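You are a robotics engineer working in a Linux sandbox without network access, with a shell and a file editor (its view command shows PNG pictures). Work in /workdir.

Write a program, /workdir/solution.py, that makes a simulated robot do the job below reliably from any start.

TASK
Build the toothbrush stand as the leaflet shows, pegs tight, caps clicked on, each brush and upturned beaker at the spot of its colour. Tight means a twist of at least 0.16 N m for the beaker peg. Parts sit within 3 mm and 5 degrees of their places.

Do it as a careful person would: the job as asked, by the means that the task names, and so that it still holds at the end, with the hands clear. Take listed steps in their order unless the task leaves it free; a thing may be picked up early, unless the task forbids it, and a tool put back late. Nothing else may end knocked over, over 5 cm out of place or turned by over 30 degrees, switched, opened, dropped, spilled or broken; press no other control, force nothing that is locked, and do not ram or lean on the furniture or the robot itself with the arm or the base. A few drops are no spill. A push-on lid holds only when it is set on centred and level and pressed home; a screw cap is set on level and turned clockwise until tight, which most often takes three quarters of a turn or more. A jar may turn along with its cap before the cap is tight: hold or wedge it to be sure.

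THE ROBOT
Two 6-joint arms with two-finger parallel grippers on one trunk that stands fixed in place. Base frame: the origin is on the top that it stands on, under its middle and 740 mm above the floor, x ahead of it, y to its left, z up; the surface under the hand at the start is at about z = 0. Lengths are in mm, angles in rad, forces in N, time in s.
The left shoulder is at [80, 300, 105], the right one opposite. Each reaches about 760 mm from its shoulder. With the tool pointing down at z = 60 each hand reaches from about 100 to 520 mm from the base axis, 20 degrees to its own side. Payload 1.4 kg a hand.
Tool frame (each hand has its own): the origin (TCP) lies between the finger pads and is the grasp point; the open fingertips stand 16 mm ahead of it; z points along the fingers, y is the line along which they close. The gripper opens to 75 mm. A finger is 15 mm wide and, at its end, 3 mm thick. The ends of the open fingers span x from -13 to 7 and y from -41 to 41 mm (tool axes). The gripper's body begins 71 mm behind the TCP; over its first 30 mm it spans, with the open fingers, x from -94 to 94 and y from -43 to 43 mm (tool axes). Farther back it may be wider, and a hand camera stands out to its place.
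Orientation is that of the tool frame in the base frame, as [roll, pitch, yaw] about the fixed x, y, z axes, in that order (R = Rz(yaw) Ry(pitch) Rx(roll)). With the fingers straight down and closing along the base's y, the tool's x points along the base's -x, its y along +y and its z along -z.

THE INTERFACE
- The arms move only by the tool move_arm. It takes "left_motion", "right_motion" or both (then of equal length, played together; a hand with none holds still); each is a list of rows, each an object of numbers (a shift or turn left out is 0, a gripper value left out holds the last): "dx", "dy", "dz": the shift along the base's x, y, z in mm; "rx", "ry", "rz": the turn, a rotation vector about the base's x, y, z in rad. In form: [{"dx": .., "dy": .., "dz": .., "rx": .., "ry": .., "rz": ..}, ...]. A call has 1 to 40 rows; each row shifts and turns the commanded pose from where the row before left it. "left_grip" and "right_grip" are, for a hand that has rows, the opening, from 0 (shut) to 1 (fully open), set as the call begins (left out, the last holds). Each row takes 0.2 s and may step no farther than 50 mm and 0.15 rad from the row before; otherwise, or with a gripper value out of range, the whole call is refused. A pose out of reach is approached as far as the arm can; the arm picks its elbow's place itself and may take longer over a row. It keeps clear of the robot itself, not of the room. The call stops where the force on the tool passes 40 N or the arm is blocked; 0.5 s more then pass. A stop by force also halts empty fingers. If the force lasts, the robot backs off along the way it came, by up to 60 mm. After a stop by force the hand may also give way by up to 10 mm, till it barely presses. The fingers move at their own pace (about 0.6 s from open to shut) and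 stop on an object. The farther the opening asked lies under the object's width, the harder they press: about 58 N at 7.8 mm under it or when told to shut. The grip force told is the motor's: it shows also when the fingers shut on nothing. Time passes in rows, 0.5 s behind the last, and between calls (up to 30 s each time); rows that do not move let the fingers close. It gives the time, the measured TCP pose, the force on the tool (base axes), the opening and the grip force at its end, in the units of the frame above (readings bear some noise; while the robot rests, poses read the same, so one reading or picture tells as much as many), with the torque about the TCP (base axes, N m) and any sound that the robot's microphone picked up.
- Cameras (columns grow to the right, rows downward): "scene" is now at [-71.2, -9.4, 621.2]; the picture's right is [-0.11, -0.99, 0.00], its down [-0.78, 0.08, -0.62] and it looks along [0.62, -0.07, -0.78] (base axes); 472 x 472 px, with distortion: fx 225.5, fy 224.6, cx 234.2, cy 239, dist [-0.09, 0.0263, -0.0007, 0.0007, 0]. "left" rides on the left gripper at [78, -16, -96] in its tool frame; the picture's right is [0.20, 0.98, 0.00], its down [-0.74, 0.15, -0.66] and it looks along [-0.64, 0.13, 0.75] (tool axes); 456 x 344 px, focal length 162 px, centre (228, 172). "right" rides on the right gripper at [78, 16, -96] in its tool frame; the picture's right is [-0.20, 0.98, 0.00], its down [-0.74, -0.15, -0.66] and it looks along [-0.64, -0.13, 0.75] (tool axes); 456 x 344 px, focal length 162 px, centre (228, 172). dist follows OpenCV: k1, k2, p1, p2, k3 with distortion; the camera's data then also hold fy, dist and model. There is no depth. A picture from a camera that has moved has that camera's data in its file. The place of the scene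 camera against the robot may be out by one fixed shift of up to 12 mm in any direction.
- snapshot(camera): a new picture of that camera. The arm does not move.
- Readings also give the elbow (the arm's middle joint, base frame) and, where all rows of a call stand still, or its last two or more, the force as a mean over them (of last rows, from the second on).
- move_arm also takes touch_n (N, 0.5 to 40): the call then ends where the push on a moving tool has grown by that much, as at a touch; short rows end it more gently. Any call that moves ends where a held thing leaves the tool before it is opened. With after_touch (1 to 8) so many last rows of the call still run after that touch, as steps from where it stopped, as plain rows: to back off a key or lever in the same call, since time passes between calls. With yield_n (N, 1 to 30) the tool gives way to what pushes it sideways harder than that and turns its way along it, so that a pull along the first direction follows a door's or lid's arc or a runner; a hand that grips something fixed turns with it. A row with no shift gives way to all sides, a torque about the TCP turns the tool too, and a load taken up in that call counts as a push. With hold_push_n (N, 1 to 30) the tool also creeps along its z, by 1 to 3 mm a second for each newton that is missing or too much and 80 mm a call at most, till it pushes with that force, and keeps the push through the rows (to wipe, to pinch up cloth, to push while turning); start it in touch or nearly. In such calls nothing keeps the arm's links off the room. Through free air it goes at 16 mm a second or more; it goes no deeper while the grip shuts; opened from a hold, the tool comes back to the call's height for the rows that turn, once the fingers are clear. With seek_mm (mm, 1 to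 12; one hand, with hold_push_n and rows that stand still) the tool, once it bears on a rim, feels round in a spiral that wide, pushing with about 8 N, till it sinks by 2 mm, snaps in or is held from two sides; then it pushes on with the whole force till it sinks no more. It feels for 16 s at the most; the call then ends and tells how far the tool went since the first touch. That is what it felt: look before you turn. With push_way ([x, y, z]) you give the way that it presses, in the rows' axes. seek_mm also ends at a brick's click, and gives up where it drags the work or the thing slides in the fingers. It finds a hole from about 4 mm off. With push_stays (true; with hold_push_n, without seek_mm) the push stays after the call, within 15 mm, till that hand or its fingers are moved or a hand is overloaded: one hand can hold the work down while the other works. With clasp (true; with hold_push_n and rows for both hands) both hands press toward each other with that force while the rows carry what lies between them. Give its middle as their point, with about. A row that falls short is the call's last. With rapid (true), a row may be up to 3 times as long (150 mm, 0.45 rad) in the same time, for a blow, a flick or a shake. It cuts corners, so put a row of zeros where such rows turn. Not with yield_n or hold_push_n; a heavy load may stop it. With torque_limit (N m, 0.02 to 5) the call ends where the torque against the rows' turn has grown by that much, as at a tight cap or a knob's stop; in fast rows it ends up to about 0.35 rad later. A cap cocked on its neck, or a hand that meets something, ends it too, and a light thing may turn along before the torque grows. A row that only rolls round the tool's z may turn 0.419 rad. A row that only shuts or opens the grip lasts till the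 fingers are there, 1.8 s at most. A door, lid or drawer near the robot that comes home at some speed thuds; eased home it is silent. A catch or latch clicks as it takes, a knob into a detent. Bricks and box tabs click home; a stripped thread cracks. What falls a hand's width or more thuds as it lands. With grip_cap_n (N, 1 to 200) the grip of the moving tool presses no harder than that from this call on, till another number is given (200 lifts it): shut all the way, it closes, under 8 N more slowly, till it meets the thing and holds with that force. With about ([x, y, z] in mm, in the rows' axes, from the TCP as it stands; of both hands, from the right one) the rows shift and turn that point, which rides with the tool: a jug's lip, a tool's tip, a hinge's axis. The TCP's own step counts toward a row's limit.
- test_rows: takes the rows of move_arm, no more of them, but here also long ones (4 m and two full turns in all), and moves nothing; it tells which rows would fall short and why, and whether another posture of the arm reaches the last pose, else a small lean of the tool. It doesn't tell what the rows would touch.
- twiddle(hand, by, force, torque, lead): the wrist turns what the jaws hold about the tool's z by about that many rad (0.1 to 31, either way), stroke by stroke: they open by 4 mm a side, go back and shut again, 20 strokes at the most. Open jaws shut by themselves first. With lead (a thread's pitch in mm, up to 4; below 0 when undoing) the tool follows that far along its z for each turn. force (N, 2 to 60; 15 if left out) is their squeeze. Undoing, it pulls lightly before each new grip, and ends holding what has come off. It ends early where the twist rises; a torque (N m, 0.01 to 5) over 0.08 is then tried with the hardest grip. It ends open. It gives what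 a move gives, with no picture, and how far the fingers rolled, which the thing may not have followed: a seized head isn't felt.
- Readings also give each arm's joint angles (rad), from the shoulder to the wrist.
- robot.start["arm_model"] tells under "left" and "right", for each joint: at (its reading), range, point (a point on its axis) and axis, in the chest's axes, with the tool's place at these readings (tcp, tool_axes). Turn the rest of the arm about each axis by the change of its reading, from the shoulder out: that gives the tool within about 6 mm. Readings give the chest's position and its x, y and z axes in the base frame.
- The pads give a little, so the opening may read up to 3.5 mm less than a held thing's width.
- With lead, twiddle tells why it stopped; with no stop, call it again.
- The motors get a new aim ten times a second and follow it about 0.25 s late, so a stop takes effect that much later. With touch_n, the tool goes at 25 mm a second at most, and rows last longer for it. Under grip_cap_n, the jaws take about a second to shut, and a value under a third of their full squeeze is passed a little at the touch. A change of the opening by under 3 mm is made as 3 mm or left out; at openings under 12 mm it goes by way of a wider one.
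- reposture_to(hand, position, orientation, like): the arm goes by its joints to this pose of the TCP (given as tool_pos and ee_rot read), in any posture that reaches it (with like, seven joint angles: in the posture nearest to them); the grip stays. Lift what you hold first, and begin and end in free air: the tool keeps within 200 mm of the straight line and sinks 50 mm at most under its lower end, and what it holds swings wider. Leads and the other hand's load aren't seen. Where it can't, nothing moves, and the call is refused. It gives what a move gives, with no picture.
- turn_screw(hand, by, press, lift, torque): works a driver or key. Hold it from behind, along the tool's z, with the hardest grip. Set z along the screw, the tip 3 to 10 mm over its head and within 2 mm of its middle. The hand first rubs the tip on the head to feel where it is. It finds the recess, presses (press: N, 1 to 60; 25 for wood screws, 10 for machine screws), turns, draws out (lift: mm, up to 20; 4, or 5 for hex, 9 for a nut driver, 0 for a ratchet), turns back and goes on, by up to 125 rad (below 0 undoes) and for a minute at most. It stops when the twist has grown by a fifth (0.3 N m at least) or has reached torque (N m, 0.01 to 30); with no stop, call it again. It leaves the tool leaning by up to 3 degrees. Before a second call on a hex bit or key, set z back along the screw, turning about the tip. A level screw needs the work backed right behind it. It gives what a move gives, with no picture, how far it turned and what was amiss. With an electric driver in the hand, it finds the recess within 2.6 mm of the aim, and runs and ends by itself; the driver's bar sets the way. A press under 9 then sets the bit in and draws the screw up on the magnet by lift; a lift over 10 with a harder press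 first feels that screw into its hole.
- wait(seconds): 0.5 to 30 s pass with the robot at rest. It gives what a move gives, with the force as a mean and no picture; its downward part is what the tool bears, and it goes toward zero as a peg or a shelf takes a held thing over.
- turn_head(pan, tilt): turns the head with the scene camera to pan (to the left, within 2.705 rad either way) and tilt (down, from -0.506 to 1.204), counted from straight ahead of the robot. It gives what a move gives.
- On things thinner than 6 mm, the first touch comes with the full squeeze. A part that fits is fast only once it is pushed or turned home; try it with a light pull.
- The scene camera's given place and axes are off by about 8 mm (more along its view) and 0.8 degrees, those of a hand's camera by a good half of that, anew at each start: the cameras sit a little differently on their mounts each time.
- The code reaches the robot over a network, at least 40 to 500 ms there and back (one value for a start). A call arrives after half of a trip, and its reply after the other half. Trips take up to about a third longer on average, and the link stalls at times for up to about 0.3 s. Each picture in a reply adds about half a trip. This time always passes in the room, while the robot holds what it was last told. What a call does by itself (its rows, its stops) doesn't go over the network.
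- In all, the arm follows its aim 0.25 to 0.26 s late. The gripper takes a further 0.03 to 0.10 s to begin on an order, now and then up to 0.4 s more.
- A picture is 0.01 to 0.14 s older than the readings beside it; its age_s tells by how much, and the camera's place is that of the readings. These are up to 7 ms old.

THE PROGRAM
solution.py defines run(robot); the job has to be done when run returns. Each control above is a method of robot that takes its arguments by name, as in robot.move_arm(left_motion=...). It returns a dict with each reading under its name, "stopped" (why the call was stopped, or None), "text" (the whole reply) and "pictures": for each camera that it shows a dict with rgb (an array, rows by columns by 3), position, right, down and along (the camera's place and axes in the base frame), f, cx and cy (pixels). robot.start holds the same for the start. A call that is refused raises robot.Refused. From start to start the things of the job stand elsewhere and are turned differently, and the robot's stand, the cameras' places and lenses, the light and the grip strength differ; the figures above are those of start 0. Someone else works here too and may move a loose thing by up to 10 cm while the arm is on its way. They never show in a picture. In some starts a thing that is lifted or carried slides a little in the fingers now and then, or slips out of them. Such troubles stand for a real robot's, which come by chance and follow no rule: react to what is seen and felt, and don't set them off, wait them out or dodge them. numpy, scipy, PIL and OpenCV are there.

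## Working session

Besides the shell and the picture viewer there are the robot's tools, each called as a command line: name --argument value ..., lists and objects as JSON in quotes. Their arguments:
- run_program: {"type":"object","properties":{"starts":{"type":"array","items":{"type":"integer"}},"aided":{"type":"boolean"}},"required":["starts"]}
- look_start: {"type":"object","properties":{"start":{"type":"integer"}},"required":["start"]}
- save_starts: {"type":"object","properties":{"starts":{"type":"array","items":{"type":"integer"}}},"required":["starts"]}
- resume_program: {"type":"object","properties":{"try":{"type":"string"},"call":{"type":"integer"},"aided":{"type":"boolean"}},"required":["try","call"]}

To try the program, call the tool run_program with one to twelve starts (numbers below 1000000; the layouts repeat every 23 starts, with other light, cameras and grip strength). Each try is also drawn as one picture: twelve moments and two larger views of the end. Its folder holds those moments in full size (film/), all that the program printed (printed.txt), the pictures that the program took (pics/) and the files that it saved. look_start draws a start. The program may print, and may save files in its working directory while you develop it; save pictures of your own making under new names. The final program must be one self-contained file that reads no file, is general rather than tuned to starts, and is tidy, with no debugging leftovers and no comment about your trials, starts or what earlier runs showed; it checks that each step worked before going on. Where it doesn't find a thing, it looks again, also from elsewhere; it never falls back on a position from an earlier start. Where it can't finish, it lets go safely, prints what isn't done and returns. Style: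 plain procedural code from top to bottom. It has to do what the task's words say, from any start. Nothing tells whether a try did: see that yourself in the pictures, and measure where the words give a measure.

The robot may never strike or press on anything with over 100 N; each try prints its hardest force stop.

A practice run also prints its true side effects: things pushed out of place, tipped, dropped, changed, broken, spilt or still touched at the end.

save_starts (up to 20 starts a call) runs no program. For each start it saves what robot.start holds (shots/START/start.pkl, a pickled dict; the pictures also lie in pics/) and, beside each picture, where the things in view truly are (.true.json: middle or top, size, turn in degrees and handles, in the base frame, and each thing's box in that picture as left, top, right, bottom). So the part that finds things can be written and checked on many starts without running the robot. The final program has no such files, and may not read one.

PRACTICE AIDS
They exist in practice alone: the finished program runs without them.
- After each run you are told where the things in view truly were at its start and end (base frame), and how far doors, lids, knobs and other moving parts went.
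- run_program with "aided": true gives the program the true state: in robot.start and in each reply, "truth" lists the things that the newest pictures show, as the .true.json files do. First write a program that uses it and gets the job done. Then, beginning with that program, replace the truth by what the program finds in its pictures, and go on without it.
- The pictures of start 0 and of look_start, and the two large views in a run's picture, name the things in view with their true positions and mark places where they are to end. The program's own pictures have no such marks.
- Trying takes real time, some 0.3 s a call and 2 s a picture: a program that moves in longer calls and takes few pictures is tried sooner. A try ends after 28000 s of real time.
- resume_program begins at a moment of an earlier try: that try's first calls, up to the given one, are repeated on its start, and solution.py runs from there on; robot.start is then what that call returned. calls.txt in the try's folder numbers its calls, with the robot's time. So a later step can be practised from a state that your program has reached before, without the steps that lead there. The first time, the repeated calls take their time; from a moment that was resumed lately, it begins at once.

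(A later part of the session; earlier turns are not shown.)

```bash
cd /workdir; cat src/a_geometry.py src/b_parts.py
```

```text
"""Builds the toothbrush stand with two arms.

Every thing is a few convex solids whose outlines are fitted to the pictures. One Kalman
filter holds the places of the things together with the errors of arms and cameras.
Lengths are in mm, angles in rad, and a pose is a 4 x 4 matrix.
"""
from types import SimpleNamespace as Bag

import cv2
import numpy as np
from numpy.linalg import inv, norm
from scipy.ndimage import binary_fill_holes, label
from scipy.optimize import linear_sum_assignment
from scipy.sparse.csgraph import dijkstra
from scipy.spatial.distance import cdist
from scipy.spatial.transform import Rotation

PI = np.pi
X, Y, Z = 0, 1, 2
RANDOM = np.random.default_rng(0)
cv2.setNumThreads(1)


# ---------------------------------------------------------------- geometry

def pose_of(rotation, position):
    pose = np.zeros(np.broadcast_shapes(np.shape(rotation)[:-2], np.shape(position)[:-1]) + (4, 4))
    pose[..., :3, :3], pose[..., :3, 3], pose[..., 3, 3] = rotation, position, 1
    return pose


def shift(x=0.0, y=0.0, z=0.0):
    return pose_of(np.eye(3), np.stack(np.broadcast_arrays(x, y, z), -1))


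def turn(axis, angle):
    i, j = (axis + 1) % 3, (axis + 2) % 3
    pose = np.zeros(np.shape(angle) + (4, 4))
    pose[..., i, i] = pose[..., j, j] = np.cos(angle)
    pose[..., j, i] = np.sin(angle)
    pose[..., i, j] = -pose[..., j, i]
    pose[..., axis, axis] = pose[..., 3, 3] = 1
    return pose


def twist(step):
    """The pose for a shift followed by a rotation vector."""
    step = np.asarray(step, float)
    return pose_of(Rotation.from_rotvec(step[..., 3:]).as_matrix(), step[..., :3])


def untwist(pose):
    return np.concatenate([pose[..., :3, 3], Rotation.from_matrix(pose[..., :3, :3]).as_rotvec()], -1)


def adjoint(pose):
    """Takes a small twist from the pose's own axes to those of its parent."""
    (x, y, z), rotation = pose[:3, 3], pose[:3, :3]
    out = np.zeros((6, 6))
    out[:3, :3] = out[3:, 3:] = rotation
    out[:3, 3:] = np.array([[0, -z, y], [z, 0, -x], [-y, x, 0]]) @ rotation
    return out


def carry(pose, points):
    return np.asarray(points) @ np.swapaxes(pose[..., :3, :3], -1, -2) + (
        pose[..., None, :3, 3] if pose.ndim > 2 else pose[:3, 3])


def unit(vectors):
    return vectors / (norm(vectors, axis=-1, keepdims=True) + 1e-12)


def loft(low, high, role="body"):
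    """The convex solid between two polygons.

    A "body" has its thing's paint, and so has a "smooth" one, which shows no creases. A "mark" is a hole or a
    spot on a face. A "blind" solid is only in the way.
    """
    low, high = np.array(low, float), np.array(high, float)
    n = len(low)
    i, j = np.arange(n), (np.arange(n) + 1) % n
    corners = np.r_[low, high]
    centre = corners.mean(0)
    middles = np.r_[(low + low[j] + high + high[j]) / 4, [low.mean(0), high.mean(0)]]
    ends = [np.cross(end[1] - end[0], end[2] - end[1]) for end in (low, high)]
    normals = unit(np.r_[np.cross(low[j] - low + high[j] - high, high - low + high[j] - low[j]), ends])
    normals *= np.sign(((middles - centre) * normals).sum(1))[:, None]
    edges = np.r_[np.c_[i, j, i, 0 * i + n], np.c_[i + n, j + n, i, 0 * i + n + 1], np.c_[j, j + n, i, j]]
    return Bag(corners=corners, centre=centre, radius=norm(corners - centre, axis=1).max(), middles=middles,
               normals=normals, offsets=(normals * middles).sum(1), edges=edges, role=role, faint=False,
               sharp=(normals[edges[:, 2]] * normals[edges[:, 3]]).sum(1) < 0.7)


def box(x, y, low, high, length, width, role="body"):
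    ring = np.array([(-1, -1), (1, -1), (1, 1), (-1, 1)]) * [length / 2, width / 2] + [x, y]
    return loft(np.c_[ring, [low] * 4], np.c_[ring, [high] * 4], role)


def cone(x, y, low, high, lower_width, upper_width, role="body"):
    angles = np.arange(24) * PI / 12
    ring = np.c_[np.cos(angles), np.sin(angles)] * 0.503
    return loft(np.c_[ring * lower_width + [x, y], [low] * 24], np.c_[ring * upper_width + [x, y], [high] * 24], role)


def faint(solid):
    """A solid whose edges often do not show, so that it tells nothing when they are missing."""
    solid.faint = True
    return solid


def disc(x, y, z, width):
    return cone(x, y, z - 0.02, z + 0.02, width, width, "mark")


def patch(x, y, z, length, width):
    return box(x, y, z - 0.02, z + 0.02, length, width, "mark")


# ---------------------------------------------------------------- the parts

# Ranges of red-over-blue, greenness and lightness, as logarithms taken against the table.
PAINTS = {
    "table": [(-0.06, 0.05), (-0.02, 0.02), (-0.8, 0.6)],
    "cream": [(0.37, 0.55), (0.0, 0.06), (-0.8, 0.9)],
    "white": [(0.24, 0.35), (-0.01, 0.03), (-0.3, 0.9)],
    "paper": [(0.33, 0.45), (-0.01, 0.03), (-0.3, 0.9)],
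    "dark": [(-0.1, 0.45), (-0.1, 0.1), (-4.0, -0.62)],
    "wood": [(0.68, 1.05), (0.02, 0.15), (-1.5, 0.5)],
    "green": [(0.05, 0.3), (0.27, 0.5), (-1.2, 0.5)],
    "orange": [(1.08, 2.0), (0.0, 0.18), (-1.2, 0.7)],
    "yellow": [(1.0, 2.5), (0.27, 0.85), (-1.2, 0.7)],
    "pink": [(0.35, 0.7), (-0.45, -0.22), (-0.6, 0.7)],
    "red": [(0.95, 2.0), (-0.7, -0.28), (-1.4, 0.3)],
}
MODEL_ERROR = np.array([0.15, 0.15, 0.15, 0.0015, 0.0015, 0.0015])
TIGHT, THREAD, SPARE, PATIENCE = 0.16, 8 * PI, 7.0, 30
FOOT_TOP, SOCKET_X, STUD_X, BRUSH_X = 20.5, 86.0, 145.3, (-54, -18, 18, 54)

SPOTS = np.array([(x, -31.8, FOOT_TOP) for x in BRUSH_X] + [(x, -36.3, FOOT_TOP) for x in (-STUD_X, STUD_X)])
SPOT_PAINTS = ["red", "yellow", "pink", "dark", "green", "orange"]

FOOT = [box(0, 0, 0.5, FOOT_TOP, 359.7, 89.6), patch(0, 0, FOOT_TOP, 141.4, 33.25)] \
    + [disc(x, -31.8, FOOT_TOP, 13.6) for x in BRUSH_X] \
    + [solid for side in (-1, 1) for solid in (
        patch(side * SOCKET_X, 0, FOOT_TOP, 12.7, 12.7), disc(side * STUD_X, -36.3, FOOT_TOP, 12.8),
        cone(side * STUD_X, 0, FOOT_TOP, 31, 6, 6, "blind"))]
LEAFLET = [loft(*[[(x, -96, 0), (x, 57, 265), (x, -93, 0)] for x in (-210, 210)], "smooth"),
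           loft(*[[(x, -90, 0), (x, 50, 250), (x, 96, 0)] for x in (-150, 150)], "blind")]
HOLDER = [box(0, 0, 0.5, 20, 109.7, 39.9)]
RACK = [box(0, 0, 0.5, 50, 168.2, 39.7)]
DISH = [box(0, 0, 0.5, 18.2, 140, 32)] + [disc(x, 0, 18.2, 15.3) for x in BRUSH_X]
POST = [box(0, 0, 0, 13, 12, 12), cone(0, 0, 13, 93.3, 18.7, 18.7), cone(0, 0, 93.3, 114.3, 8.85, 8.85)]
BRIDGE = [box(0, 0, 0.5, 12, 203.7, 33.65)] + [disc(x, 0, 12, 16.55) for x in BRUSH_X] \
    + [disc(x, 0, 12, 9.3) for x in (-SOCKET_X, SOCKET_X)]
CAP = [cone(0, 0, 0.5, 16.5, 20.6, 20.9)]
PEG = [cone(0, 0, 0, 12.2, 27.85, 27.85), cone(0, 0, 12.2, 82.5, 11.6, 11.6), cone(0, 0, 82.5, 94.9, 34.8, 34.8)]
BEAKER = [cone(0, 0, 0, 82.7, 55.65, 47.1, "smooth"), cone(0, 0, 82.7, 86.4, 47.1, 43.4, "smooth")]
BRUSH = [cone(0, 0, 3.4, 97, 11.4, 11.4, "smooth"), cone(0, 0, 0.8, 3.4, 8.6, 11.4, "smooth"),
         faint(cone(0, 0, 97, 119.9, 11.4, 11.4, "smooth")), cone(0, 0, 119.9, 156.1, 11.4, 3.5, "smooth"),
         faint(box(0, 0.65, 156.1, 185, 10.5, 2.6, "smooth")), box(0, -6.5, 157, 183, 10, 11, "blind"),
         faint(box(-0.22, -5.95, 97.4, 118.6, 5.55, 0.7, "mark"))]


def lying(lower_radius, upper_radius, span, start=0.0):
    """A round thing on its side, resting on two rims that are span apart; the lower one is at height start on it."""
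    return shift(z=lower_radius * np.cos(np.arctan2(upper_radius - lower_radius, span))) \
        @ turn(Y, PI / 2 - np.arctan2(upper_radius - lower_radius, span)) @ shift(z=-start)


def upside_down(height):
    return shift(z=height) @ turn(X, PI)


def surface_points(solids, spacing):
    """Points along all edges of the solids, thinned out to about the given spacing."""
    points = []
    for solid in solids:
        for start, end in solid.corners[solid.edges[:, :2]] if solid.role != "mark" else []:
            points += list(np.linspace(start, end, 2 + int(norm(end - start) / spacing)))
    kept = [points[0]]
    for point in points:
        if norm(kept - point, axis=1).min() > 0.6 * spacing:
            kept.append(point)
    return np.array(kept)


def kind(solids, symmetry, rests=(), spacing=9.0, coarse=1, holds=(), turns=24, squeeze=200, vague=0.0):
    """A kind of thing. It looks the same in symmetry many turns about its z, and starts in the first of its rests.

    Each hold is (x, z, width, reach): a point of the thing that comes between the pads, reach mm ahead of the TCP.
    One picture leaves the distance of a thin thing vague by a share of it.
    """
    return Bag(solids=solids, symmetry=symmetry, rests=list(rests) or [shift()], coarse=coarse, holds=holds, turns=turns,
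               squeeze=squeeze, vague=vague, grasps=None,
               points=surface_points(solids[:1] if coarse > 1 else solids, spacing))


KINDS = {
    "foot": kind(FOOT, 1, spacing=25),
    "leaflet": kind(LEAFLET, 1, spacing=40, coarse=15),
    "rack": kind(RACK, 2),
    "holder": kind(HOLDER, 2),
    "dish": kind(DISH, 2, holds=[(x, 13, 32, 10) for x in (0, -30, 30, -58, 58)], turns=2),
    "post": kind(POST, 4, [lying(9.5, 9.5, 80)], holds=[(0, 75, 19, 4)]),
    "bridge": kind(BRIDGE, 2, holds=[(x, 8, 34, 10) for x in (0, -36, 36, -68, 68)], turns=2),
    "cap": kind(CAP, 24, holds=[(0, 10, 21, 9)]),
    "peg": kind(PEG, 24, [lying(14, 18, 82.5), shift()], holds=[(0, 88.7, 35.5, 4), (0, 88.7, 35.5, -3), (0, 45, 12, 8)]),
    "beaker": kind(BEAKER, 24, holds=[(0, 66, 49, 4)], squeeze=14, vague=0.004),
    "brush": kind(BRUSH, 1, [lying(6, 6, 100)], holds=[(0, 113, 11.5, 6)], vague=0.03),
}
INVENTORY = [("foot", "cream"), ("leaflet", "paper"), ("rack", "wood"), ("holder", "wood"), ("post", "wood"),
             ("post", "wood"), ("brush", "red"), ("brush", "yellow"), ("brush", "pink"), ("brush", "dark"),
             ("bridge", "wood"), ("dish", "white"), ("beaker", "green"), ("beaker", "orange"), ("peg", "white"),
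             ("peg", "white"), ("cap", "dark"), ("cap", "dark")]
FIXTURES = {"post": ("holder", (-28, 28), 7.0), "brush": ("rack", (-60, -20, 20, 60), 4.8)}


def joint(rims=(), ends=((0, 0, 0),), tilts=(-0.3, 0.6), care=0.5, play=(0.3, 0.003, 0.03), spiral=0.5, deep=False):
    """How a thing goes into its place.

    Its ends pass rims at these heights over the place, with the hand tilted to it by no more than tilts. Let go,
    it rests with some play: sideways, in tilt and in yaw. A deep joint is a loose one that is entered far from the hand.
    """
    return Bag(rims=rims, lift=max([24] + [rim + 14 for rim in rims]), ends=np.array(ends, float), tilts=tilts, care=care,
               play=play, spiral=spiral, deep=deep)


JOINTS = {
    "table": joint(tilts=(-PI, PI), care=0, play=(1, 0.01, 0.02)),
    "holder": joint([13], tilts=(-PI, PI), care=0),
    "rack": joint([46], tilts=(-0.3, 1.35), care=0, play=(1, 0.02, 0.1), spiral=0.8, deep=True),
    "dish": joint([6], [(-70, 0, 0), (70, 0, 0)], play=(0.5, 0.003, 0.005)),
    "post": joint([13], tilts=(-0.55, 0.95)),
    "bridge": joint([21], [(-SOCKET_X, 0, 0), (SOCKET_X, 0, 0)], play=(0.5, 0.003, 0.004), spiral=0.8),
    "cap": joint([9], play=(0.5, 0.01, 0), spiral=0.9),
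    "peg": joint([10.5], tilts=(0, 0)),
    "beaker": joint([84], tilts=(-0.6, 1.1), play=(1, 0, 0), spiral=1.5, deep=True),
    "brush": joint([94.8, 15], tilts=(-0.3, 1.35), care=1.5, play=(1, 0.015, 0.12), spiral=1.2, deep=True),
}
```

```bash
cd /workdir; cat src/c_arm.py src/d_filter.py
```

```text
# ---------------------------------------------------------------- the arms

UPPER_ARM, FOREARM, CRANK, WRIST = 264.1, 252.3, 0.2407, 72.9
LINKS = [shift(), shift(x=20), shift(z=UPPER_ARM), shift(-FOREARM * np.sin(CRANK), 0, FOREARM * np.cos(CRANK)),
         shift(z=WRIST), shift()]
AXES = [Z, Y, Y, Y, X, Z]
FLANGE_TO_TCP = shift(44, 0, 167.7)
LOWEST = np.array([-2.93, -1.45, 0.35, -1.47, -1.35, -1.98])
HIGHEST = np.array([2.93, 1.95, 2.9, 1.475, 1.35, 1.98])
LEEWAY, OUTWARD_SWING = 0.03, 2.5
FRICTION = np.array([0.008, 0.017, 0.013, 0.010, 0.011, 0.012])
STIFFNESS = np.array([80, 80, 80, 10, 10, 10]) * 1000.0
BACKLASH = np.array([0.0026, 0.0008, 0.0004, 0.001, 0.002, 0.0028])
WANDER = np.array([0.001, 0.001, 0.0012, 0.002, 0.002, 0.002])
FULL_GAP = 75.0

# Balls (x, y, z, radius) that cover the robot: per link in its frame, the hand in the tool's, a finger from its pad.
LINK_BALLS = [(1, 0, 0, z, 41) for z in (40, 85, 130, 175)] + [(1, 0, 0, 215, 50)] \
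    + [(2, x, y, z, 46) for x, z in ((0, 0), (-55, 25)) for y in (-22, 22)] \
    + [(2, -60, 0, z, 39) for z in (75, 115, 155, 195)] \
    + [(3, 0, 0, 0, 44), (3, -35, 0, 30, 38), (3, -52, 0, 73, 40)]
HAND_BALLS = [(-44, 0, z, 35) for z in (-168, -140, -115)] + [(x, y, -88, 25) for x in (-68, -20) for y in (-18, 18)] \
    + [(x, y, -76, 14) for x in (-82, -44, -4) for y in (-32, 32)]
CAMERA_BALLS = [(86, 17, -104, 21), (58, 12, -110, 13), (32, 8, -113, 13), (6, 4, -116, 13)]
FINGER_BALLS = [(2, 1.5, 13, 3), (3, 2, 7, 4), (-4, 2, 7, 4), (2, 2.5, -1, 5), (-10, 2.5, -1, 5)] \
    + [(x, y, -12, 6.5) for x, y in ((1, 1.5), (-10, 0), (-21, -2))] + [(x, y, -26, 9) for x, y in ((-1, 3), (-18, -1), (-33, -4))] \
    + [(x, y, -42, 12) for x, y in ((-3, 7), (-28, -1), (-50, -6))] \
    + [(x, y, -59, 14) for x, y in ((-3, 13), (-30, 6), (-58, 0), (-85, -6))]
# Cuts through a finger: z, its camera side, its back edge, its thickness.
FINGER_CUTS = [(12.1, 6.2, -4.8, 2.65), (0, 6.9, -16, 4.5), (-15, 7.4, -25.9, 6.7), (-35, 8.5, -39.4, 13.7), (-58, 9, -90, 30)]


def chain(base, joints):
    """The frames of the six links and of the tool."""
    frames, pose = [], base
    for k in range(6):
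        pose = pose @ LINKS[k] @ turn(AXES[k], joints[..., k])
        frames.append(pose)
    return frames + [pose @ FLANGE_TO_TCP]


def solve(base, tool):
    """The joint angles for tool poses, NaN where they are out of reach."""
    flange = inv(base) @ tool @ inv(FLANGE_TO_TCP)
    x, y, z = np.moveaxis(flange[..., :3, 3], -1, 0)
    swing = np.arctan2(y, x)
    hand = turn(Z, -swing) @ flange
    pitch = (np.arctan2(hand[..., 0, 2], hand[..., 2, 2]) + 1) % (2 * PI) - 1
    out, up = np.hypot(x, y) - 20 - WRIST * np.sin(pitch), z - WRIST * np.cos(pitch)
    cosine = (out ** 2 + up ** 2 - UPPER_ARM ** 2 - FOREARM ** 2) / (2 * UPPER_ARM * FOREARM)
    bend = np.arccos(np.where(np.abs(cosine) <= 1, cosine, np.nan))
    shoulder = np.arctan2(out, up) - np.arctan2(FOREARM * np.sin(bend), UPPER_ARM + FOREARM * cosine)
    return np.stack([swing, shoulder, bend + CRANK, pitch - shoulder - bend - CRANK,
                     -np.arcsin(np.clip(hand[..., 1, 2], -1, 1)), np.arctan2(hand[..., 1, 0], hand[..., 1, 1])], -1)


def weights(joints):
    """The torque of gravity on each joint, in N m."""
    pitch = joints[..., 1:4].sum(-1)
    wrist = (0.79 + 0.47 * np.cos(joints[..., 4])) * np.sin(pitch)
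    elbow = wrist + 4.8 * np.sin(joints[..., 1] + joints[..., 2] - CRANK)
    side = 0.47 * np.sin(joints[..., 4]) * np.cos(pitch)
    return np.stack([0 * side, elbow + 7.8 * np.sin(joints[..., 1]), elbow, wrist, side, 0 * side], -1)


def joint_errors(arm, joints):
    offset, sag, wander = arm.errors.reshape(3, 6)
    return offset + sag * weights(joints) + wander


def true_frames(arm, joints):
    return chain(arm.base.pose, joints + joint_errors(arm, joints))


def tool_now(arm):
    return true_frames(arm, arm.joints)[6]


def joints_for(arm, tool, leeway=LEEWAY, lean=0.2):
    """What the joints read when the tool truly has these poses; NaN beyond their limits.

    Where the wrist cannot bend down far enough, the tool leans outward, by up to lean.
    """
    def readings(tool):
        joints = solve(arm.base.pose, tool)
        return joints - joint_errors(arm, joints - arm.errors[:6])

    joints = readings(tool)
    excess = np.clip(np.nan_to_num(joints[..., 3]) - HIGHEST[3] - leeway + 0.005, 0, lean)
    if excess.any():
        outward = turn(Z, np.nan_to_num(joints[..., 0]))
        leaning = outward @ turn(Y, -excess) @ inv(outward) @ tool
        joints = readings(pose_of(leaning[..., :3, :3], tool[..., :3, 3]))
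    within = (joints > LOWEST - leeway) & (joints < HIGHEST + leeway) & (arm.sign * joints[..., :1] > -OUTWARD_SWING)
    return np.where(within.all(-1, keepdims=True), joints, np.nan)


def hand_balls(arm, gap):
    finger = np.array(FINGER_BALLS) + [0, gap / 2, 0, 0]
    return np.r_[HAND_BALLS, np.array(CAMERA_BALLS) * [1, arm.sign, 1, 1], finger, finger * [1, -1, 1, 1]]


def robot_balls(arm, joints, on_tool):
    """Centres and radii of the balls on the links, followed by those on the tool."""
    frames, links = true_frames(arm, joints), np.array(LINK_BALLS, float)
    centres = [carry(frames[k], links[links[:, 0] == k, 1:4]) for k in (1, 2, 3)] + [carry(frames[6], on_tool[:, :3])]
    return np.concatenate(centres, -2), np.r_[links[:, 4], on_tool[:, 3]]


def hand_solids(gap):
    solids = [box(-42, 0, -101, -58, 104, 130, "blind"), cone(-44, 0, -170, -101, 62, 62, "blind")]
    for side in (-1, 1):
        cuts = [[(front, side * gap / 2, z), (front, side * (gap / 2 + thickness), z), (back, side * gap / 2, z)]
                for z, front, back, thickness in FINGER_CUTS]
        solids += [loft(cuts[k], cuts[k + 1], "smooth" if k < 3 else "blind") for k in range(4)]
    return solids


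# ---------------------------------------------------------------- what is known, and how well

world = Bag(robot=None, arms=[], things=[], fixed=[], frames=[], scene=None, covariance=np.zeros((0, 0)),
            table_colours={}, table=np.zeros((0, 2)), unseen=None, interest=None, spots=0)


def named(name):
    return [thing for thing in world.things if thing.name == name]


def add_unknowns(deviations):
    first = len(world.covariance)
    world.covariance = np.pad(world.covariance, (0, len(deviations)))
    slot = slice(first, first + len(deviations))
    world.covariance[slot, slot] = np.diag(np.square(deviations))
    return slot


def add_frame(pose, deviations, **more):
    frame = Bag(pose=pose, slot=add_unknowns(deviations), **more)
    world.frames.append(frame)
    return frame


def believe(frame, pose, root, support=None):
    """Starts a frame afresh at a pose, with the root of its covariance in its own axes, and maybe on a support."""
    frame.pose, frame.support = pose, support
    world.covariance[frame.slot], world.covariance[:, frame.slot] = 0, 0
    if support:
        link = adjoint(inv(pose) @ support.pose)
        world.covariance[frame.slot] = link @ world.covariance[support.slot]
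        world.covariance[:, frame.slot] = world.covariance[:, support.slot] @ link.T
    world.covariance[frame.slot, frame.slot] += root @ root.T


def doubt_of(pose, sideways, upward, tilt, yaw, about=(0, 0, 0)):
    """The root of a covariance that is given in the parent's axes, about a point of the thing."""
    pivot = shift(*carry(pose, about))
    return adjoint(inv(pose) @ pivot) * [sideways, sideways, upward, tilt, tilt, yaw]


def riders(support):
    return [thing for thing in world.things if thing.support is support and thing.pose is not None]


def loosen(thing, root):
    """Allows for an unseen shift of a thing, along with all that stands on it."""
    spread = np.zeros((len(world.covariance), root.shape[1]))
    for part in [thing] + riders(thing):
        spread[part.slot] = adjoint(inv(part.pose) @ thing.pose) @ root
    world.covariance += spread @ spread.T


def let_wander(arm, travel):
    """The part of the joints' error that no model explains fades as they travel."""
    slot, kept = slice(arm.slot.start + 12, arm.slot.stop), 0.95 * np.exp(-2 * travel)
    arm.errors = arm.errors * np.repeat([1, 1, kept], 6)
    world.covariance[slot] *= kept
    world.covariance[:, slot] *= kept
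    world.covariance[slot, slot] += np.diag(WANDER ** 2 * (1 - kept ** 2))


def attach(pose, slopes, frame):
    """Goes on from a pose to a frame fixed to it. The slopes tell how each unknown twists the result."""
    pose, slopes = pose @ frame.pose, slopes.copy()
    if frame.slot:
        slopes[:, frame.slot] += adjoint(pose)
    return pose, slopes


def tool_with_slopes(arm, joints):
    _, slopes = attach(np.eye(4), np.zeros((6, len(world.covariance))), arm.base)
    frames = true_frames(arm, joints)
    screws = np.stack([adjoint(frames[k])[:, 3 + AXES[k]] for k in range(6)], 1)
    slopes[:, arm.slot] = np.c_[screws, screws * weights(joints), screws]
    return frames[6], slopes


def eye_of(view):
    if view.arm:
        return attach(*tool_with_slopes(view.arm, view.joints[view.arm.side]), view.arm.mount)
    return attach(view.given, np.zeros((6, len(world.covariance))), world.scene)


def place_of(thing, view):
    if thing.holder:
        return attach(*tool_with_slopes(thing.holder, view.joints[thing.holder.side]), thing)
    return attach(np.eye(4), np.zeros((6, len(world.covariance))), thing)


def expected(thing, view):
    """The thing's pose before the camera, and how each unknown twists it in its own axes."""
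    (eye, eye_slopes), (place, slopes) = eye_of(view), place_of(thing, view)
    return inv(eye) @ place, adjoint(inv(place)) @ (slopes - eye_slopes)


def absorb(measure):
    """An iterated Kalman update. measure() gives the misfit and its slopes, both scaled by the noise."""
    frames = [frame for frame in world.frames if frame.pose is not None]
    poses, errors = np.array([frame.pose for frame in frames]), [arm.errors for arm in world.arms]
    step = np.zeros(len(world.covariance))
    for _ in range(3):
        misfit, slopes = measure()
        cross = world.covariance @ slopes.T
        gain = cross @ inv(slopes @ cross + np.eye(len(misfit)))
        step = gain @ (slopes @ step - misfit)
        for frame, pose in zip(frames, poses @ twist([step[frame.slot] for frame in frames])):
            frame.pose = pose
        for arm, before in zip(world.arms, errors):
            arm.errors = before + step[arm.slot]
    world.covariance -= gain @ cross.T
    world.covariance = (world.covariance + world.covariance.T) / 2


def absorb_sighting(thing, view, sighting):
    def measure():
        pose, slopes = expected(thing, view)
        return sighting.weight @ (untwist(inv(sighting.pose) @ pose) - sighting.rest), sighting.weight @ slopes
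    absorb(measure)
```

```bash
cd /workdir; cat src/e_vision.py src/f_find.py
```

```text
# ---------------------------------------------------------------- pictures

def view_of(camera, picture):
    """A picture with its lens, its colours against those of the table, and the robot as it then stood."""
    arm = next((arm for arm in world.arms if arm.side == camera), None)
    rgb = np.asarray(picture["rgb"], np.float32)
    view = Bag(arm=arm, given=given_pose(picture), rgb=rgb, light=(rgb / 255) ** 2.2, maps={},
               focal=np.array([picture["f"], picture.get("fy", picture["f"])]),
               middle=np.array([picture["cx"], picture["cy"]]) - 0.5, lens=np.array(picture.get("dist", [0.0] * 5)))
    if arm:
        note_joints(arm, solve(arm.shoulder, view.given @ inv(arm.given_mount)))
    view.joints = {arm.side: arm.joints for arm in world.arms}
    view.hands = {arm.side: Bag(name="hand", paint="dark", solids=hand_solids(arm.gap), gap=arm.gap, holder=arm,
                                pose=np.eye(4), slot=None, coarse=3, vague=0, loose=False) for arm in world.arms}
    logs = np.log(rgb + 4)
    colours = np.dstack([logs[..., 0] - logs[..., 2], logs[..., 1] - (logs[..., 0] + logs[..., 2]) / 2, logs.mean(2)])
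    lit = colours[:150 if arm else None:2, ::2].reshape(-1, 3)
    lit = lit[lit[:, 2] > np.median(lit[:, 2]) - 0.6]
    bluest = lit[:, 0] < np.percentile(lit[:, 0], 8) + 0.08
    table, before = np.median(lit[bluest], 0), world.table_colours.get(camera)
    if before is not None and table[0] > before[0] + 0.06:
        table = before
    world.table_colours[camera] = table
    view.colours = colours - table
    return view


def given_pose(picture):
    axes = Rotation.from_matrix(np.c_[picture["right"], picture["down"], picture["along"]])
    return pose_of(axes.as_matrix(), np.array(picture["position"], float))


def likeness(view, paint):
    """How much each pixel looks like a paint, from 0 to 1."""
    if paint not in view.maps:
        low, high = np.array(PAINTS[paint], np.float32).T
        outside = np.maximum(np.maximum(low - view.colours, view.colours - high), 0) / np.float32([0.05, 0.04, 0.13])
        view.maps[paint] = np.exp(-0.5 * (outside ** 2).sum(2))
    return view.maps[paint]


def distort(view, flat):
    k1, k2, p1, p2, k3 = view.lens
    if not k1:
        return flat
    square = np.minimum((flat ** 2).sum(-1, keepdims=True), 4)
    return (flat * (1 + square * (k1 + square * (k2 + square * k3)))
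            + 2 * flat[..., :1] * flat[..., 1:] * [p1, p2] + (square + 2 * flat ** 2) * [p2, p1])


def pixels_of(view, points):
    return distort(view, points[..., :2] / np.maximum(points[..., 2:], 1)) * view.focal + view.middle


def rays_of(view, pixels):
    flat = wanted = (pixels - view.middle) / view.focal
    for _ in range(6):
        flat = flat + wanted - distort(view, flat)
    return np.concatenate([flat, np.ones_like(flat[..., :1])], -1)


def lookup(image, pixels):
    return cv2.remap(image, pixels.astype(np.float32), None, cv2.INTER_LINEAR, borderMode=cv2.BORDER_REPLICATE)


def stage(view):
    """All known solids and the balls of the arms, in the camera's frame."""
    to_eye = inv(eye_of(view)[0])
    things = [thing for thing in world.things + world.fixed if thing.pose is not None]
    things += [view.hands[view.arm.side]] if view.arm else []
    tools = {arm.side: true_frames(arm, view.joints[arm.side])[6] for arm in world.arms}
    poses = [to_eye @ (tools[thing.holder.side] @ thing.pose if thing.holder else thing.pose) for thing in things]
    balls = [robot_balls(arm, view.joints[arm.side],
                         np.zeros((0, 4)) if arm is view.arm else hand_balls(arm, view.hands[arm.side].gap))
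             for arm in world.arms]
    return Bag(things=list(zip(things, poses)), centres=carry(to_eye, np.concatenate([b[0] for b in balls])),
               radii=np.concatenate([b[1] for b in balls]))


def first_hits(things, rays):
    """For rays from the camera: the depth of the first solid they meet, and the number of its thing."""
    depths, owners, ways = np.full(len(rays), np.inf), np.full(len(rays), -1), unit(rays)
    for number, (thing, pose) in enumerate(things):
        for solid in thing.solids:
            if solid.role == "mark":
                continue
            centre = carry(pose, solid.centre)
            along = ways @ centre
            near = np.flatnonzero((centre @ centre - along ** 2 < solid.radius ** 2) & (along > -solid.radius))
            if len(near):
                normals = solid.normals @ pose[:3, :3].T
                rates = rays[near] @ normals.T + 1e-12
                reach = (solid.offsets + normals @ pose[:3, 3]) / rates
                entry, leave = np.where(rates < 0, reach, -np.inf).max(1), np.where(rates > 0, reach, np.inf).min(1)
                hit = (entry < leave) & (entry > 0) & (entry < depths[near])
                depths[near[hit]], owners[near[hit]] = entry[hit], number
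    return depths, owners


def behind_arms(scenery, points):
    ways = unit(points)
    along = ways @ scenery.centres.T
    crossed = (scenery.centres ** 2).sum(1) - along ** 2 < (scenery.radii + 3) ** 2
    return (crossed & (along > 0) & (along < norm(points, axis=1)[:, None])).any(1)


def solid_edges(view, solid, pose):
    """Points on the outline and the creases of a solid: each with a neighbour along the edge and one on the face."""
    eye = -pose[:3, 3] @ pose[:3, :3]
    front = solid.normals @ eye > solid.offsets
    one, other = front[solid.edges[:, 2]], front[solid.edges[:, 3]]
    chosen = (one != other) | (one & other & solid.sharp & (solid.role == "body"))
    edges, crease = solid.edges[chosen], (one & other)[chosen]
    if not len(edges):
        return np.zeros((0, 10))
    starts, ends = solid.corners[edges[:, 0]], solid.corners[edges[:, 1]]
    lengths = norm(unit(starts - eye) - unit(ends - eye), axis=1) * view.focal[0] + 1e-9
    count = int(np.clip(lengths.sum() / 2.5, 16, 200))
    stations = (np.arange(count) + 0.5) * lengths.sum() / count
    k = np.searchsorted(np.cumsum(lengths), stations)
    share = ((np.cumsum(lengths)[k] - stations) / lengths[k])[:, None]
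    points = starts[k] * share + ends[k] * (1 - share)
    faces = np.where(front[edges[k, 3]], edges[k, 3], edges[k, 2])
    return np.c_[points, points + 0.01 * unit(ends - starts)[k], points + 0.01 * unit(solid.middles[faces] - points),
                 crease[k]]


def visible_edges(view, scenery, thing, pose):
    """The edges of a thing that the camera can see, with normals that point away from its paint."""
    solids = [solid for solid in thing.solids if solid.role != "blind"]
    found = [solid_edges(view, solid, pose) for solid in solids]
    mark, faint = np.repeat([(solid.role == "mark", solid.faint) for solid in solids], [len(rows) for rows in found], 0).T
    found = np.concatenate(found)
    crease, seen = found[:, 9] > 0, carry(pose, found[:, :9].reshape(-1, 3, 3))
    pixels, along, inward = np.moveaxis(pixels_of(view, seen), 1, 0)
    normals = unit((along - pixels)[:, ::-1] * [1, -1])
    normals *= (np.sign(((pixels - inward) * normals).sum(1)) * np.where(mark, -1, 1))[:, None]
    seen, size = seen[:, 0], np.array(view.rgb.shape[1::-1])
    k = np.flatnonzero((seen[:, 2] > 15) & (pixels > 3).all(1) & (pixels < size - 4).all(1))
    things = [(thing, pose)] + [entry for entry in scenery.things if entry[0] is not thing]
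    beside = [rays_of(view, pixels[k] + side * normals[k]) for side in (2, -2)]
    depths, owners = (hits.reshape(3, -1) for hits in first_hits(things, np.concatenate([seen[k] / seen[k, 2:]] + beside)))
    alike = np.array([other.paint == thing.paint for other, _ in things] + [False])[owners[1]]
    hidden = (depths[0] < seen[k, 2] - 1) | ((depths[1:] < seen[k, 2] - 3) & (owners[1:] > 0)).any(0)
    k = k[~hidden & ~(alike & ~crease[k] & ~mark[k]) & ~behind_arms(scenery, seen[k])]
    return Bag(points=found[k, :3], pixels=pixels[k], normals=normals[k], crease=crease[k], telling=~(crease | faint)[k],
               share=len(k) / max(len(found), 1))


def edge_slopes(view, edges, pose):
    """How far each edge moves along its normal, in pixels, with each component of a twist of the thing."""
    seen = carry(pose, edges.points)
    across = edges.normals * view.focal / seen[:, 2:]
    pull = np.c_[across, -(across * seen[:, :2]).sum(1) / seen[:, 2]] @ pose[:3, :3]
    return np.c_[pull, np.cross(edges.points, pull)]


def match_edges(view, paint, edges, reach):
    """How far along each normal the picture has an edge with the paint behind it, and whether it has one."""
    steps = np.arange(-reach - 3, reach + 3.1, 0.5)
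    line = edges.pixels[:, None] + steps[:, None] * edges.normals[:, None]
    sideways = (edges.normals[:, ::-1] * [0.7, -0.7])[:, None]
    light = sum(lookup(view.light, line + k * sideways) for k in (-1, 0, 1)) / 3
    painted = lookup(likeness(view, paint), line)
    change = norm(np.gradient(light, axis=1), axis=2)
    contrast = norm(np.gradient(light ** 0.45, axis=1), axis=2)
    inner = slice(6, -6)
    peaks = (contrast[:, inner] >= contrast[:, 5:-7]) & (contrast[:, inner] >= contrast[:, 7:-5])
    before, after = np.max([painted[:, k:k - 12] for k in (0, 2, 4)], 0), painted[:, 10:-2]
    scores = peaks * np.minimum(contrast[:, inner], 0.05) * before * np.where(edges.crease[:, None], 1, 1 - 0.7 * after)
    best = (scores * np.exp(-0.5 * (steps[inner] / reach) ** 2)).argmax(1)
    rows = np.arange(len(best))
    window = change[rows[:, None], best[:, None] + np.arange(3, 10)]
    window = np.maximum(window - 0.3 * window.max(1, keepdims=True), 1e-9)
    return steps[best + 6] + window @ np.arange(-1.5, 1.6, 0.5) / window.sum(1), scores[rows, best] > 0.005


def rough_fit(view, scenery, thing, pose, root):
    """Draws poses from what is known and keeps closing in on those that best enclose the thing's paint."""
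    mean, spread = np.zeros(6), 1.3 * np.eye(6)
    for _ in range(7):
        edges = visible_edges(view, scenery, thing, pose @ twist(root @ mean))
        k = np.flatnonzero(~edges.crease)
        if len(k) < 8:
            break
        reach = np.sqrt(((edge_slopes(view, edges, pose) @ root @ spread) ** 2).sum(1).mean())
        if reach < 1:
            break
        k, blur = k[::1 + len(k) // 90], np.clip(reach / 2, 1, 5)
        painted = cv2.GaussianBlur(likeness(view, thing.paint), (0, 0), blur)
        draws = mean + RANDOM.normal(size=(300, 6)) @ spread.T
        pixels = pixels_of(view, carry(pose @ twist(draws @ root.T), edges.points[k]))
        step = (blur + 0.5) * edges.normals[k]
        scores = (lookup(painted, pixels - step) - lookup(painted, pixels + step)).mean(1) - 0.002 * (draws ** 2).sum(1)
        best = draws[np.argsort(-scores)[:30]]
        mean, spread = best.mean(0), np.linalg.cholesky(np.cov(best.T) + 0.1 * spread @ spread.T)
    return mean


def vagueness(thing, pose):
    """The covariance of what one picture cannot tell: how far off a thing is, and how it leans toward the camera."""
    middle = thing.solids[0].centre
    ray = middle + pose[:3, 3] @ pose[:3, :3]
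    across = np.cross(unit(ray), [0, 0, 1])
    root = np.c_[np.r_[ray, 0, 0, 0], np.r_[np.cross(middle, across), across]] * thing.vague
    return root @ root.T


def fit(view, scenery, thing, pose, root):
    """Fits a thing's edges to the picture, from a pose before the camera and the root of its covariance."""
    guess = rough_fit(view, scenery, thing, pose, root)
    for reach in (4, 3, 2, 1.5):
        fitted = pose @ twist(root @ guess)
        edges = visible_edges(view, scenery, thing, fitted)
        if edges.telling.sum() < 8:
            return None
        offsets, found = match_edges(view, thing.paint, edges, reach)
        slopes = edge_slopes(view, edges, fitted)
        noise, rates, start = max(reach / 5, 0.35) * np.where(edges.crease, 1.5, 1), slopes @ root, guess
        misses = offsets
        for scale in (4, 2, 1, 1):
            trust = found / noise ** 2 / (1 + (misses / noise / scale) ** 2)
            guess = np.linalg.solve(rates.T * trust @ rates + np.eye(6), rates.T * trust @ (offsets + rates @ start))
            misses = offsets - rates @ (guess - start)
    good = found & (np.abs(misses) < 0.8)
    information = slopes.T * trust @ slopes + 1e-6 * np.eye(6) / MODEL_ERROR ** 2
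    alone = np.linalg.solve(information, slopes.T * trust @ offsets)
    model_error = np.diag((thing.coarse + 2 * (not view.arm)) * MODEL_ERROR) ** 2 + vagueness(thing, fitted)
    weight = np.linalg.cholesky(inv(inv(information) + model_error)).T
    return Bag(pose=fitted, weight=weight, rest=alone, quality=good[edges.telling].mean(), count=good[~edges.crease].sum(),
               share=edges.share, surprise=norm(guess), best=pose @ twist(root @ guess), edges=edges, offsets=offsets, found=found)


# ---------------------------------------------------------------- finding things and keeping track of them

def root_of(covariance):
    values, vectors = np.linalg.eigh(covariance)
    return vectors * np.sqrt(np.maximum(values, 0))


def convincing(sighting):
    return sighting is not None and sighting.quality > 0.6 and sighting.count >= 10 and sighting.surprise < 6


def merit(sighting):
    return sighting.count / 4 - sighting.surprise ** 2 / 2 if sighting else 0


def weight_of(sighting):
    return sighting.count * sighting.quality ** 3 if sighting else 0


def play_of(thing):
    """The root of the covariance of a slip in the fingers or of a nudge."""
    if thing.holder:
        return adjoint(inv(thing.pose)) * [4, 0.3, 4, 0.02, 0.12, 0.02]
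    return doubt_of(thing.pose, 4, 0.5, 0.02, 0.08 * (thing.kind.symmetry < 24 or thing.pose[2, 2] < 0.9), thing.points.mean(0))


def track(thing, view, doubtful=0.45):
    """Looks for a thing where it is expected. True if seen, False if it is not there, None if it is out of sight."""
    pose, slopes = expected(thing, view)
    scenery = stage(view)
    edges = visible_edges(view, scenery, thing, pose)
    if edges.telling.sum() < 11:
        return None
    covariance = slopes @ world.covariance @ slopes.T + np.diag(2 * thing.coarse * MODEL_ERROR) ** 2 + vagueness(thing, pose)
    sighting = fit(view, scenery, thing, pose, root_of(covariance))
    play = None
    if thing.loose and view.arm and not (convincing(sighting) and sighting.surprise < 3 and sighting.quality > 0.8):
        root = play_of(thing)
        shifted = fit(view, scenery, thing, pose, root_of(covariance + root @ root.T))
        if convincing(shifted) and merit(shifted) > merit(sighting) + 4:
            sighting, play = shifted, root
    thing.sighting = sighting
    if thing.loose and not (thing.holder or thing.engaged) and not (sighting and sighting.quality > doubtful) \
            and find_again(thing, view, 1.5 * weight_of(sighting)):
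        return True
    if not convincing(sighting):
        return False
    if play is not None:
        print("    shifted", thing.name, untwist(inv(pose) @ sighting.best).round(2))  # dev
        loosen(thing, play)
    absorb_sighting(thing, view, sighting)
    return True


def unexplained(view, scenery):
    """The pixels that show neither the robot nor a known thing."""
    height, width = view.rgb.shape[:2]
    grid = np.stack(np.meshgrid(np.arange(1, width, 3), np.arange(1, height, 3)), -1)
    rays = rays_of(view, grid.reshape(-1, 2))
    covered = (first_hits(scenery.things, rays)[1] >= 0) | behind_arms(scenery, 2000 * rays)
    covered = cv2.resize(covered.reshape(grid.shape[:2]).astype(np.uint8), None, fx=3, fy=3, interpolation=cv2.INTER_NEAREST)
    return np.pad(cv2.dilate(covered, np.ones((5, 5))) == 0, (0, 2), "edge")[:height, :width]


def on_level(view, pixels, height):
    """Where the rays through pixels come down to a height; far away if they do not."""
    eye = eye_of(view)[0]
    ways = rays_of(view, pixels) @ eye[:3, :3].T
    return eye[:3, 3] + ways * (eye[2, 3] - height) / np.maximum(-ways[..., 2:], 1e-3)


def guesses(thing, view, free, rests):
    """For each patch of a thing's paint and each way it can rest, the poses on the table that fill the patch best."""
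    to_eye, size = inv(eye_of(view)[0]), np.sort(np.ptp(thing.points, axis=0))
    mask = cv2.morphologyEx(((likeness(view, thing.paint) > 0.5) & free).astype(np.uint8), cv2.MORPH_OPEN, np.ones((2, 2)))
    mask = binary_fill_holes(cv2.morphologyEx(mask, cv2.MORPH_CLOSE, np.ones((3, 3))))
    evidence = np.pad(np.float32(np.where(mask, 1, -1 * free))[1:-1, 1:-1], 1)
    _, _, stats, middles = cv2.connectedComponentsWithStats(mask.astype(np.uint8))
    yaws = np.arange(72) * PI / 36
    for area, middle in zip(stats[1:, 4], middles[1:]):
        for rest in rests:
            points = carry(rest, thing.points)
            centre = points.mean(0)
            spot = on_level(view, middle, centre[2])
            if not over_table(spot) or not 0.12 < area * (carry(to_eye, spot)[2] / view.focal[0]) ** 2 / size[1:].prod() < 4:
                continue
            slides = RANDOM.normal(size=(2, 80, 72)) * size[2] * np.linspace(0, 0.2, 80)[:, None]
            poses = shift(spot[0] + slides[0], spot[1] + slides[1]) @ turn(Z, yaws) @ shift(*-centre[:2])
            spokes = (points - centre)[::1 + len(points) // 40]
            inner, outer = (lookup(evidence, pixels_of(view, carry(to_eye @ poses.reshape(-1, 4, 4), centre + scale * spokes)))
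                            .reshape(80, 72, -1) for scale in (0.85, 1.2))
            scores = np.where(inner.mean(2) > 0.1, inner.mean(2) - 0.3 * (outer > 0.5).mean(2), -np.inf)
            period = 2 * PI / (thing.kind.symmetry if rest[2, 2] > 0.9 else 1)
            for _ in range(3):
                k = np.unravel_index(scores.argmax(), scores.shape)
                if scores[k] > -np.inf:
                    yield poses[k] @ rest
                scores[:, np.abs((yaws - yaws[k[1]] + period / 2) % period - period / 2) < 0.5] = -np.inf


def map_table(view):
    """Adds what a picture shows of the table top to its known outline."""
    mask = cv2.erode((likeness(view, "table") > 0.6).astype(np.uint8), np.ones((3, 3)))
    _, labels, stats, _ = cv2.connectedComponentsWithStats(mask)
    rows, columns = np.nonzero(np.isin(labels, np.flatnonzero(stats[:, 4] > 1500)) & (mask > 0))
    points = on_level(view, np.c_[columns, rows][::7], 0)[:, :2]
    points = np.r_[world.table, points[norm(points, axis=1) < 1200]].astype(np.float32)
    world.table = cv2.convexHull(points)[:, 0]


def over_table(point, margin=-10):
    """Whether a point is on the table and about within reach."""
    return cv2.pointPolygonTest(world.table, (float(point[0]), float(point[1])), True) > margin \
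        and min(norm(point[:2] - arm.shoulder[:2, 3]) for arm in world.arms) < 720


def try_guesses(thing, view, poses, least, fixture=None):
    """Puts a thing at the pose that the picture bears out best, if it bears out any."""
    scenery, to_eye, results = stage(view), inv(eye_of(view)[0]), []
    middle, size = thing.points.mean(0), np.ptp(thing.points, axis=0).max()
    for pose in poses:
        root = doubt_of(pose, 1, 0.5, 0.03, 0.1) if fixture else doubt_of(pose, 3 + size / 20, thing.coarse, 0.015, 0.1, middle)
        eye_slopes = adjoint(inv(pose)) @ eye_of(view)[1]
        if not fixture:
            root = root_of(root @ root.T + eye_slopes @ world.covariance @ eye_slopes.T)
        sighting = fit(view, scenery, thing, to_eye @ pose, root)
        if convincing(sighting) and sighting.share > 0.25 and weight_of(sighting) > least:
            results.append((weight_of(sighting), inv(to_eye) @ sighting.best, pose, sighting))
    if not results:
        return False
    _, pose, guess, thing.sighting = max(results, key=lambda result: result[0])
    if fixture:
        believe(thing, guess, doubt_of(guess, 0.8, 0.3, 0.02, 0.15 if thing.name == "brush" else 0.02), fixture)
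    else:
        level = shift(*carry(pose, middle)[:2]) @ turn(Z, untwist(pose @ inv(guess))[5]) @ shift(*-carry(guess, middle)[:2]) @ guess
        believe(thing, level, doubt_of(level, 30, 0.2, 0.002, 0.3 * (thing.kind.symmetry < 24 or level[2, 2] < 0.9), middle))
    absorb_sighting(thing, view, thing.sighting)
    return True
```

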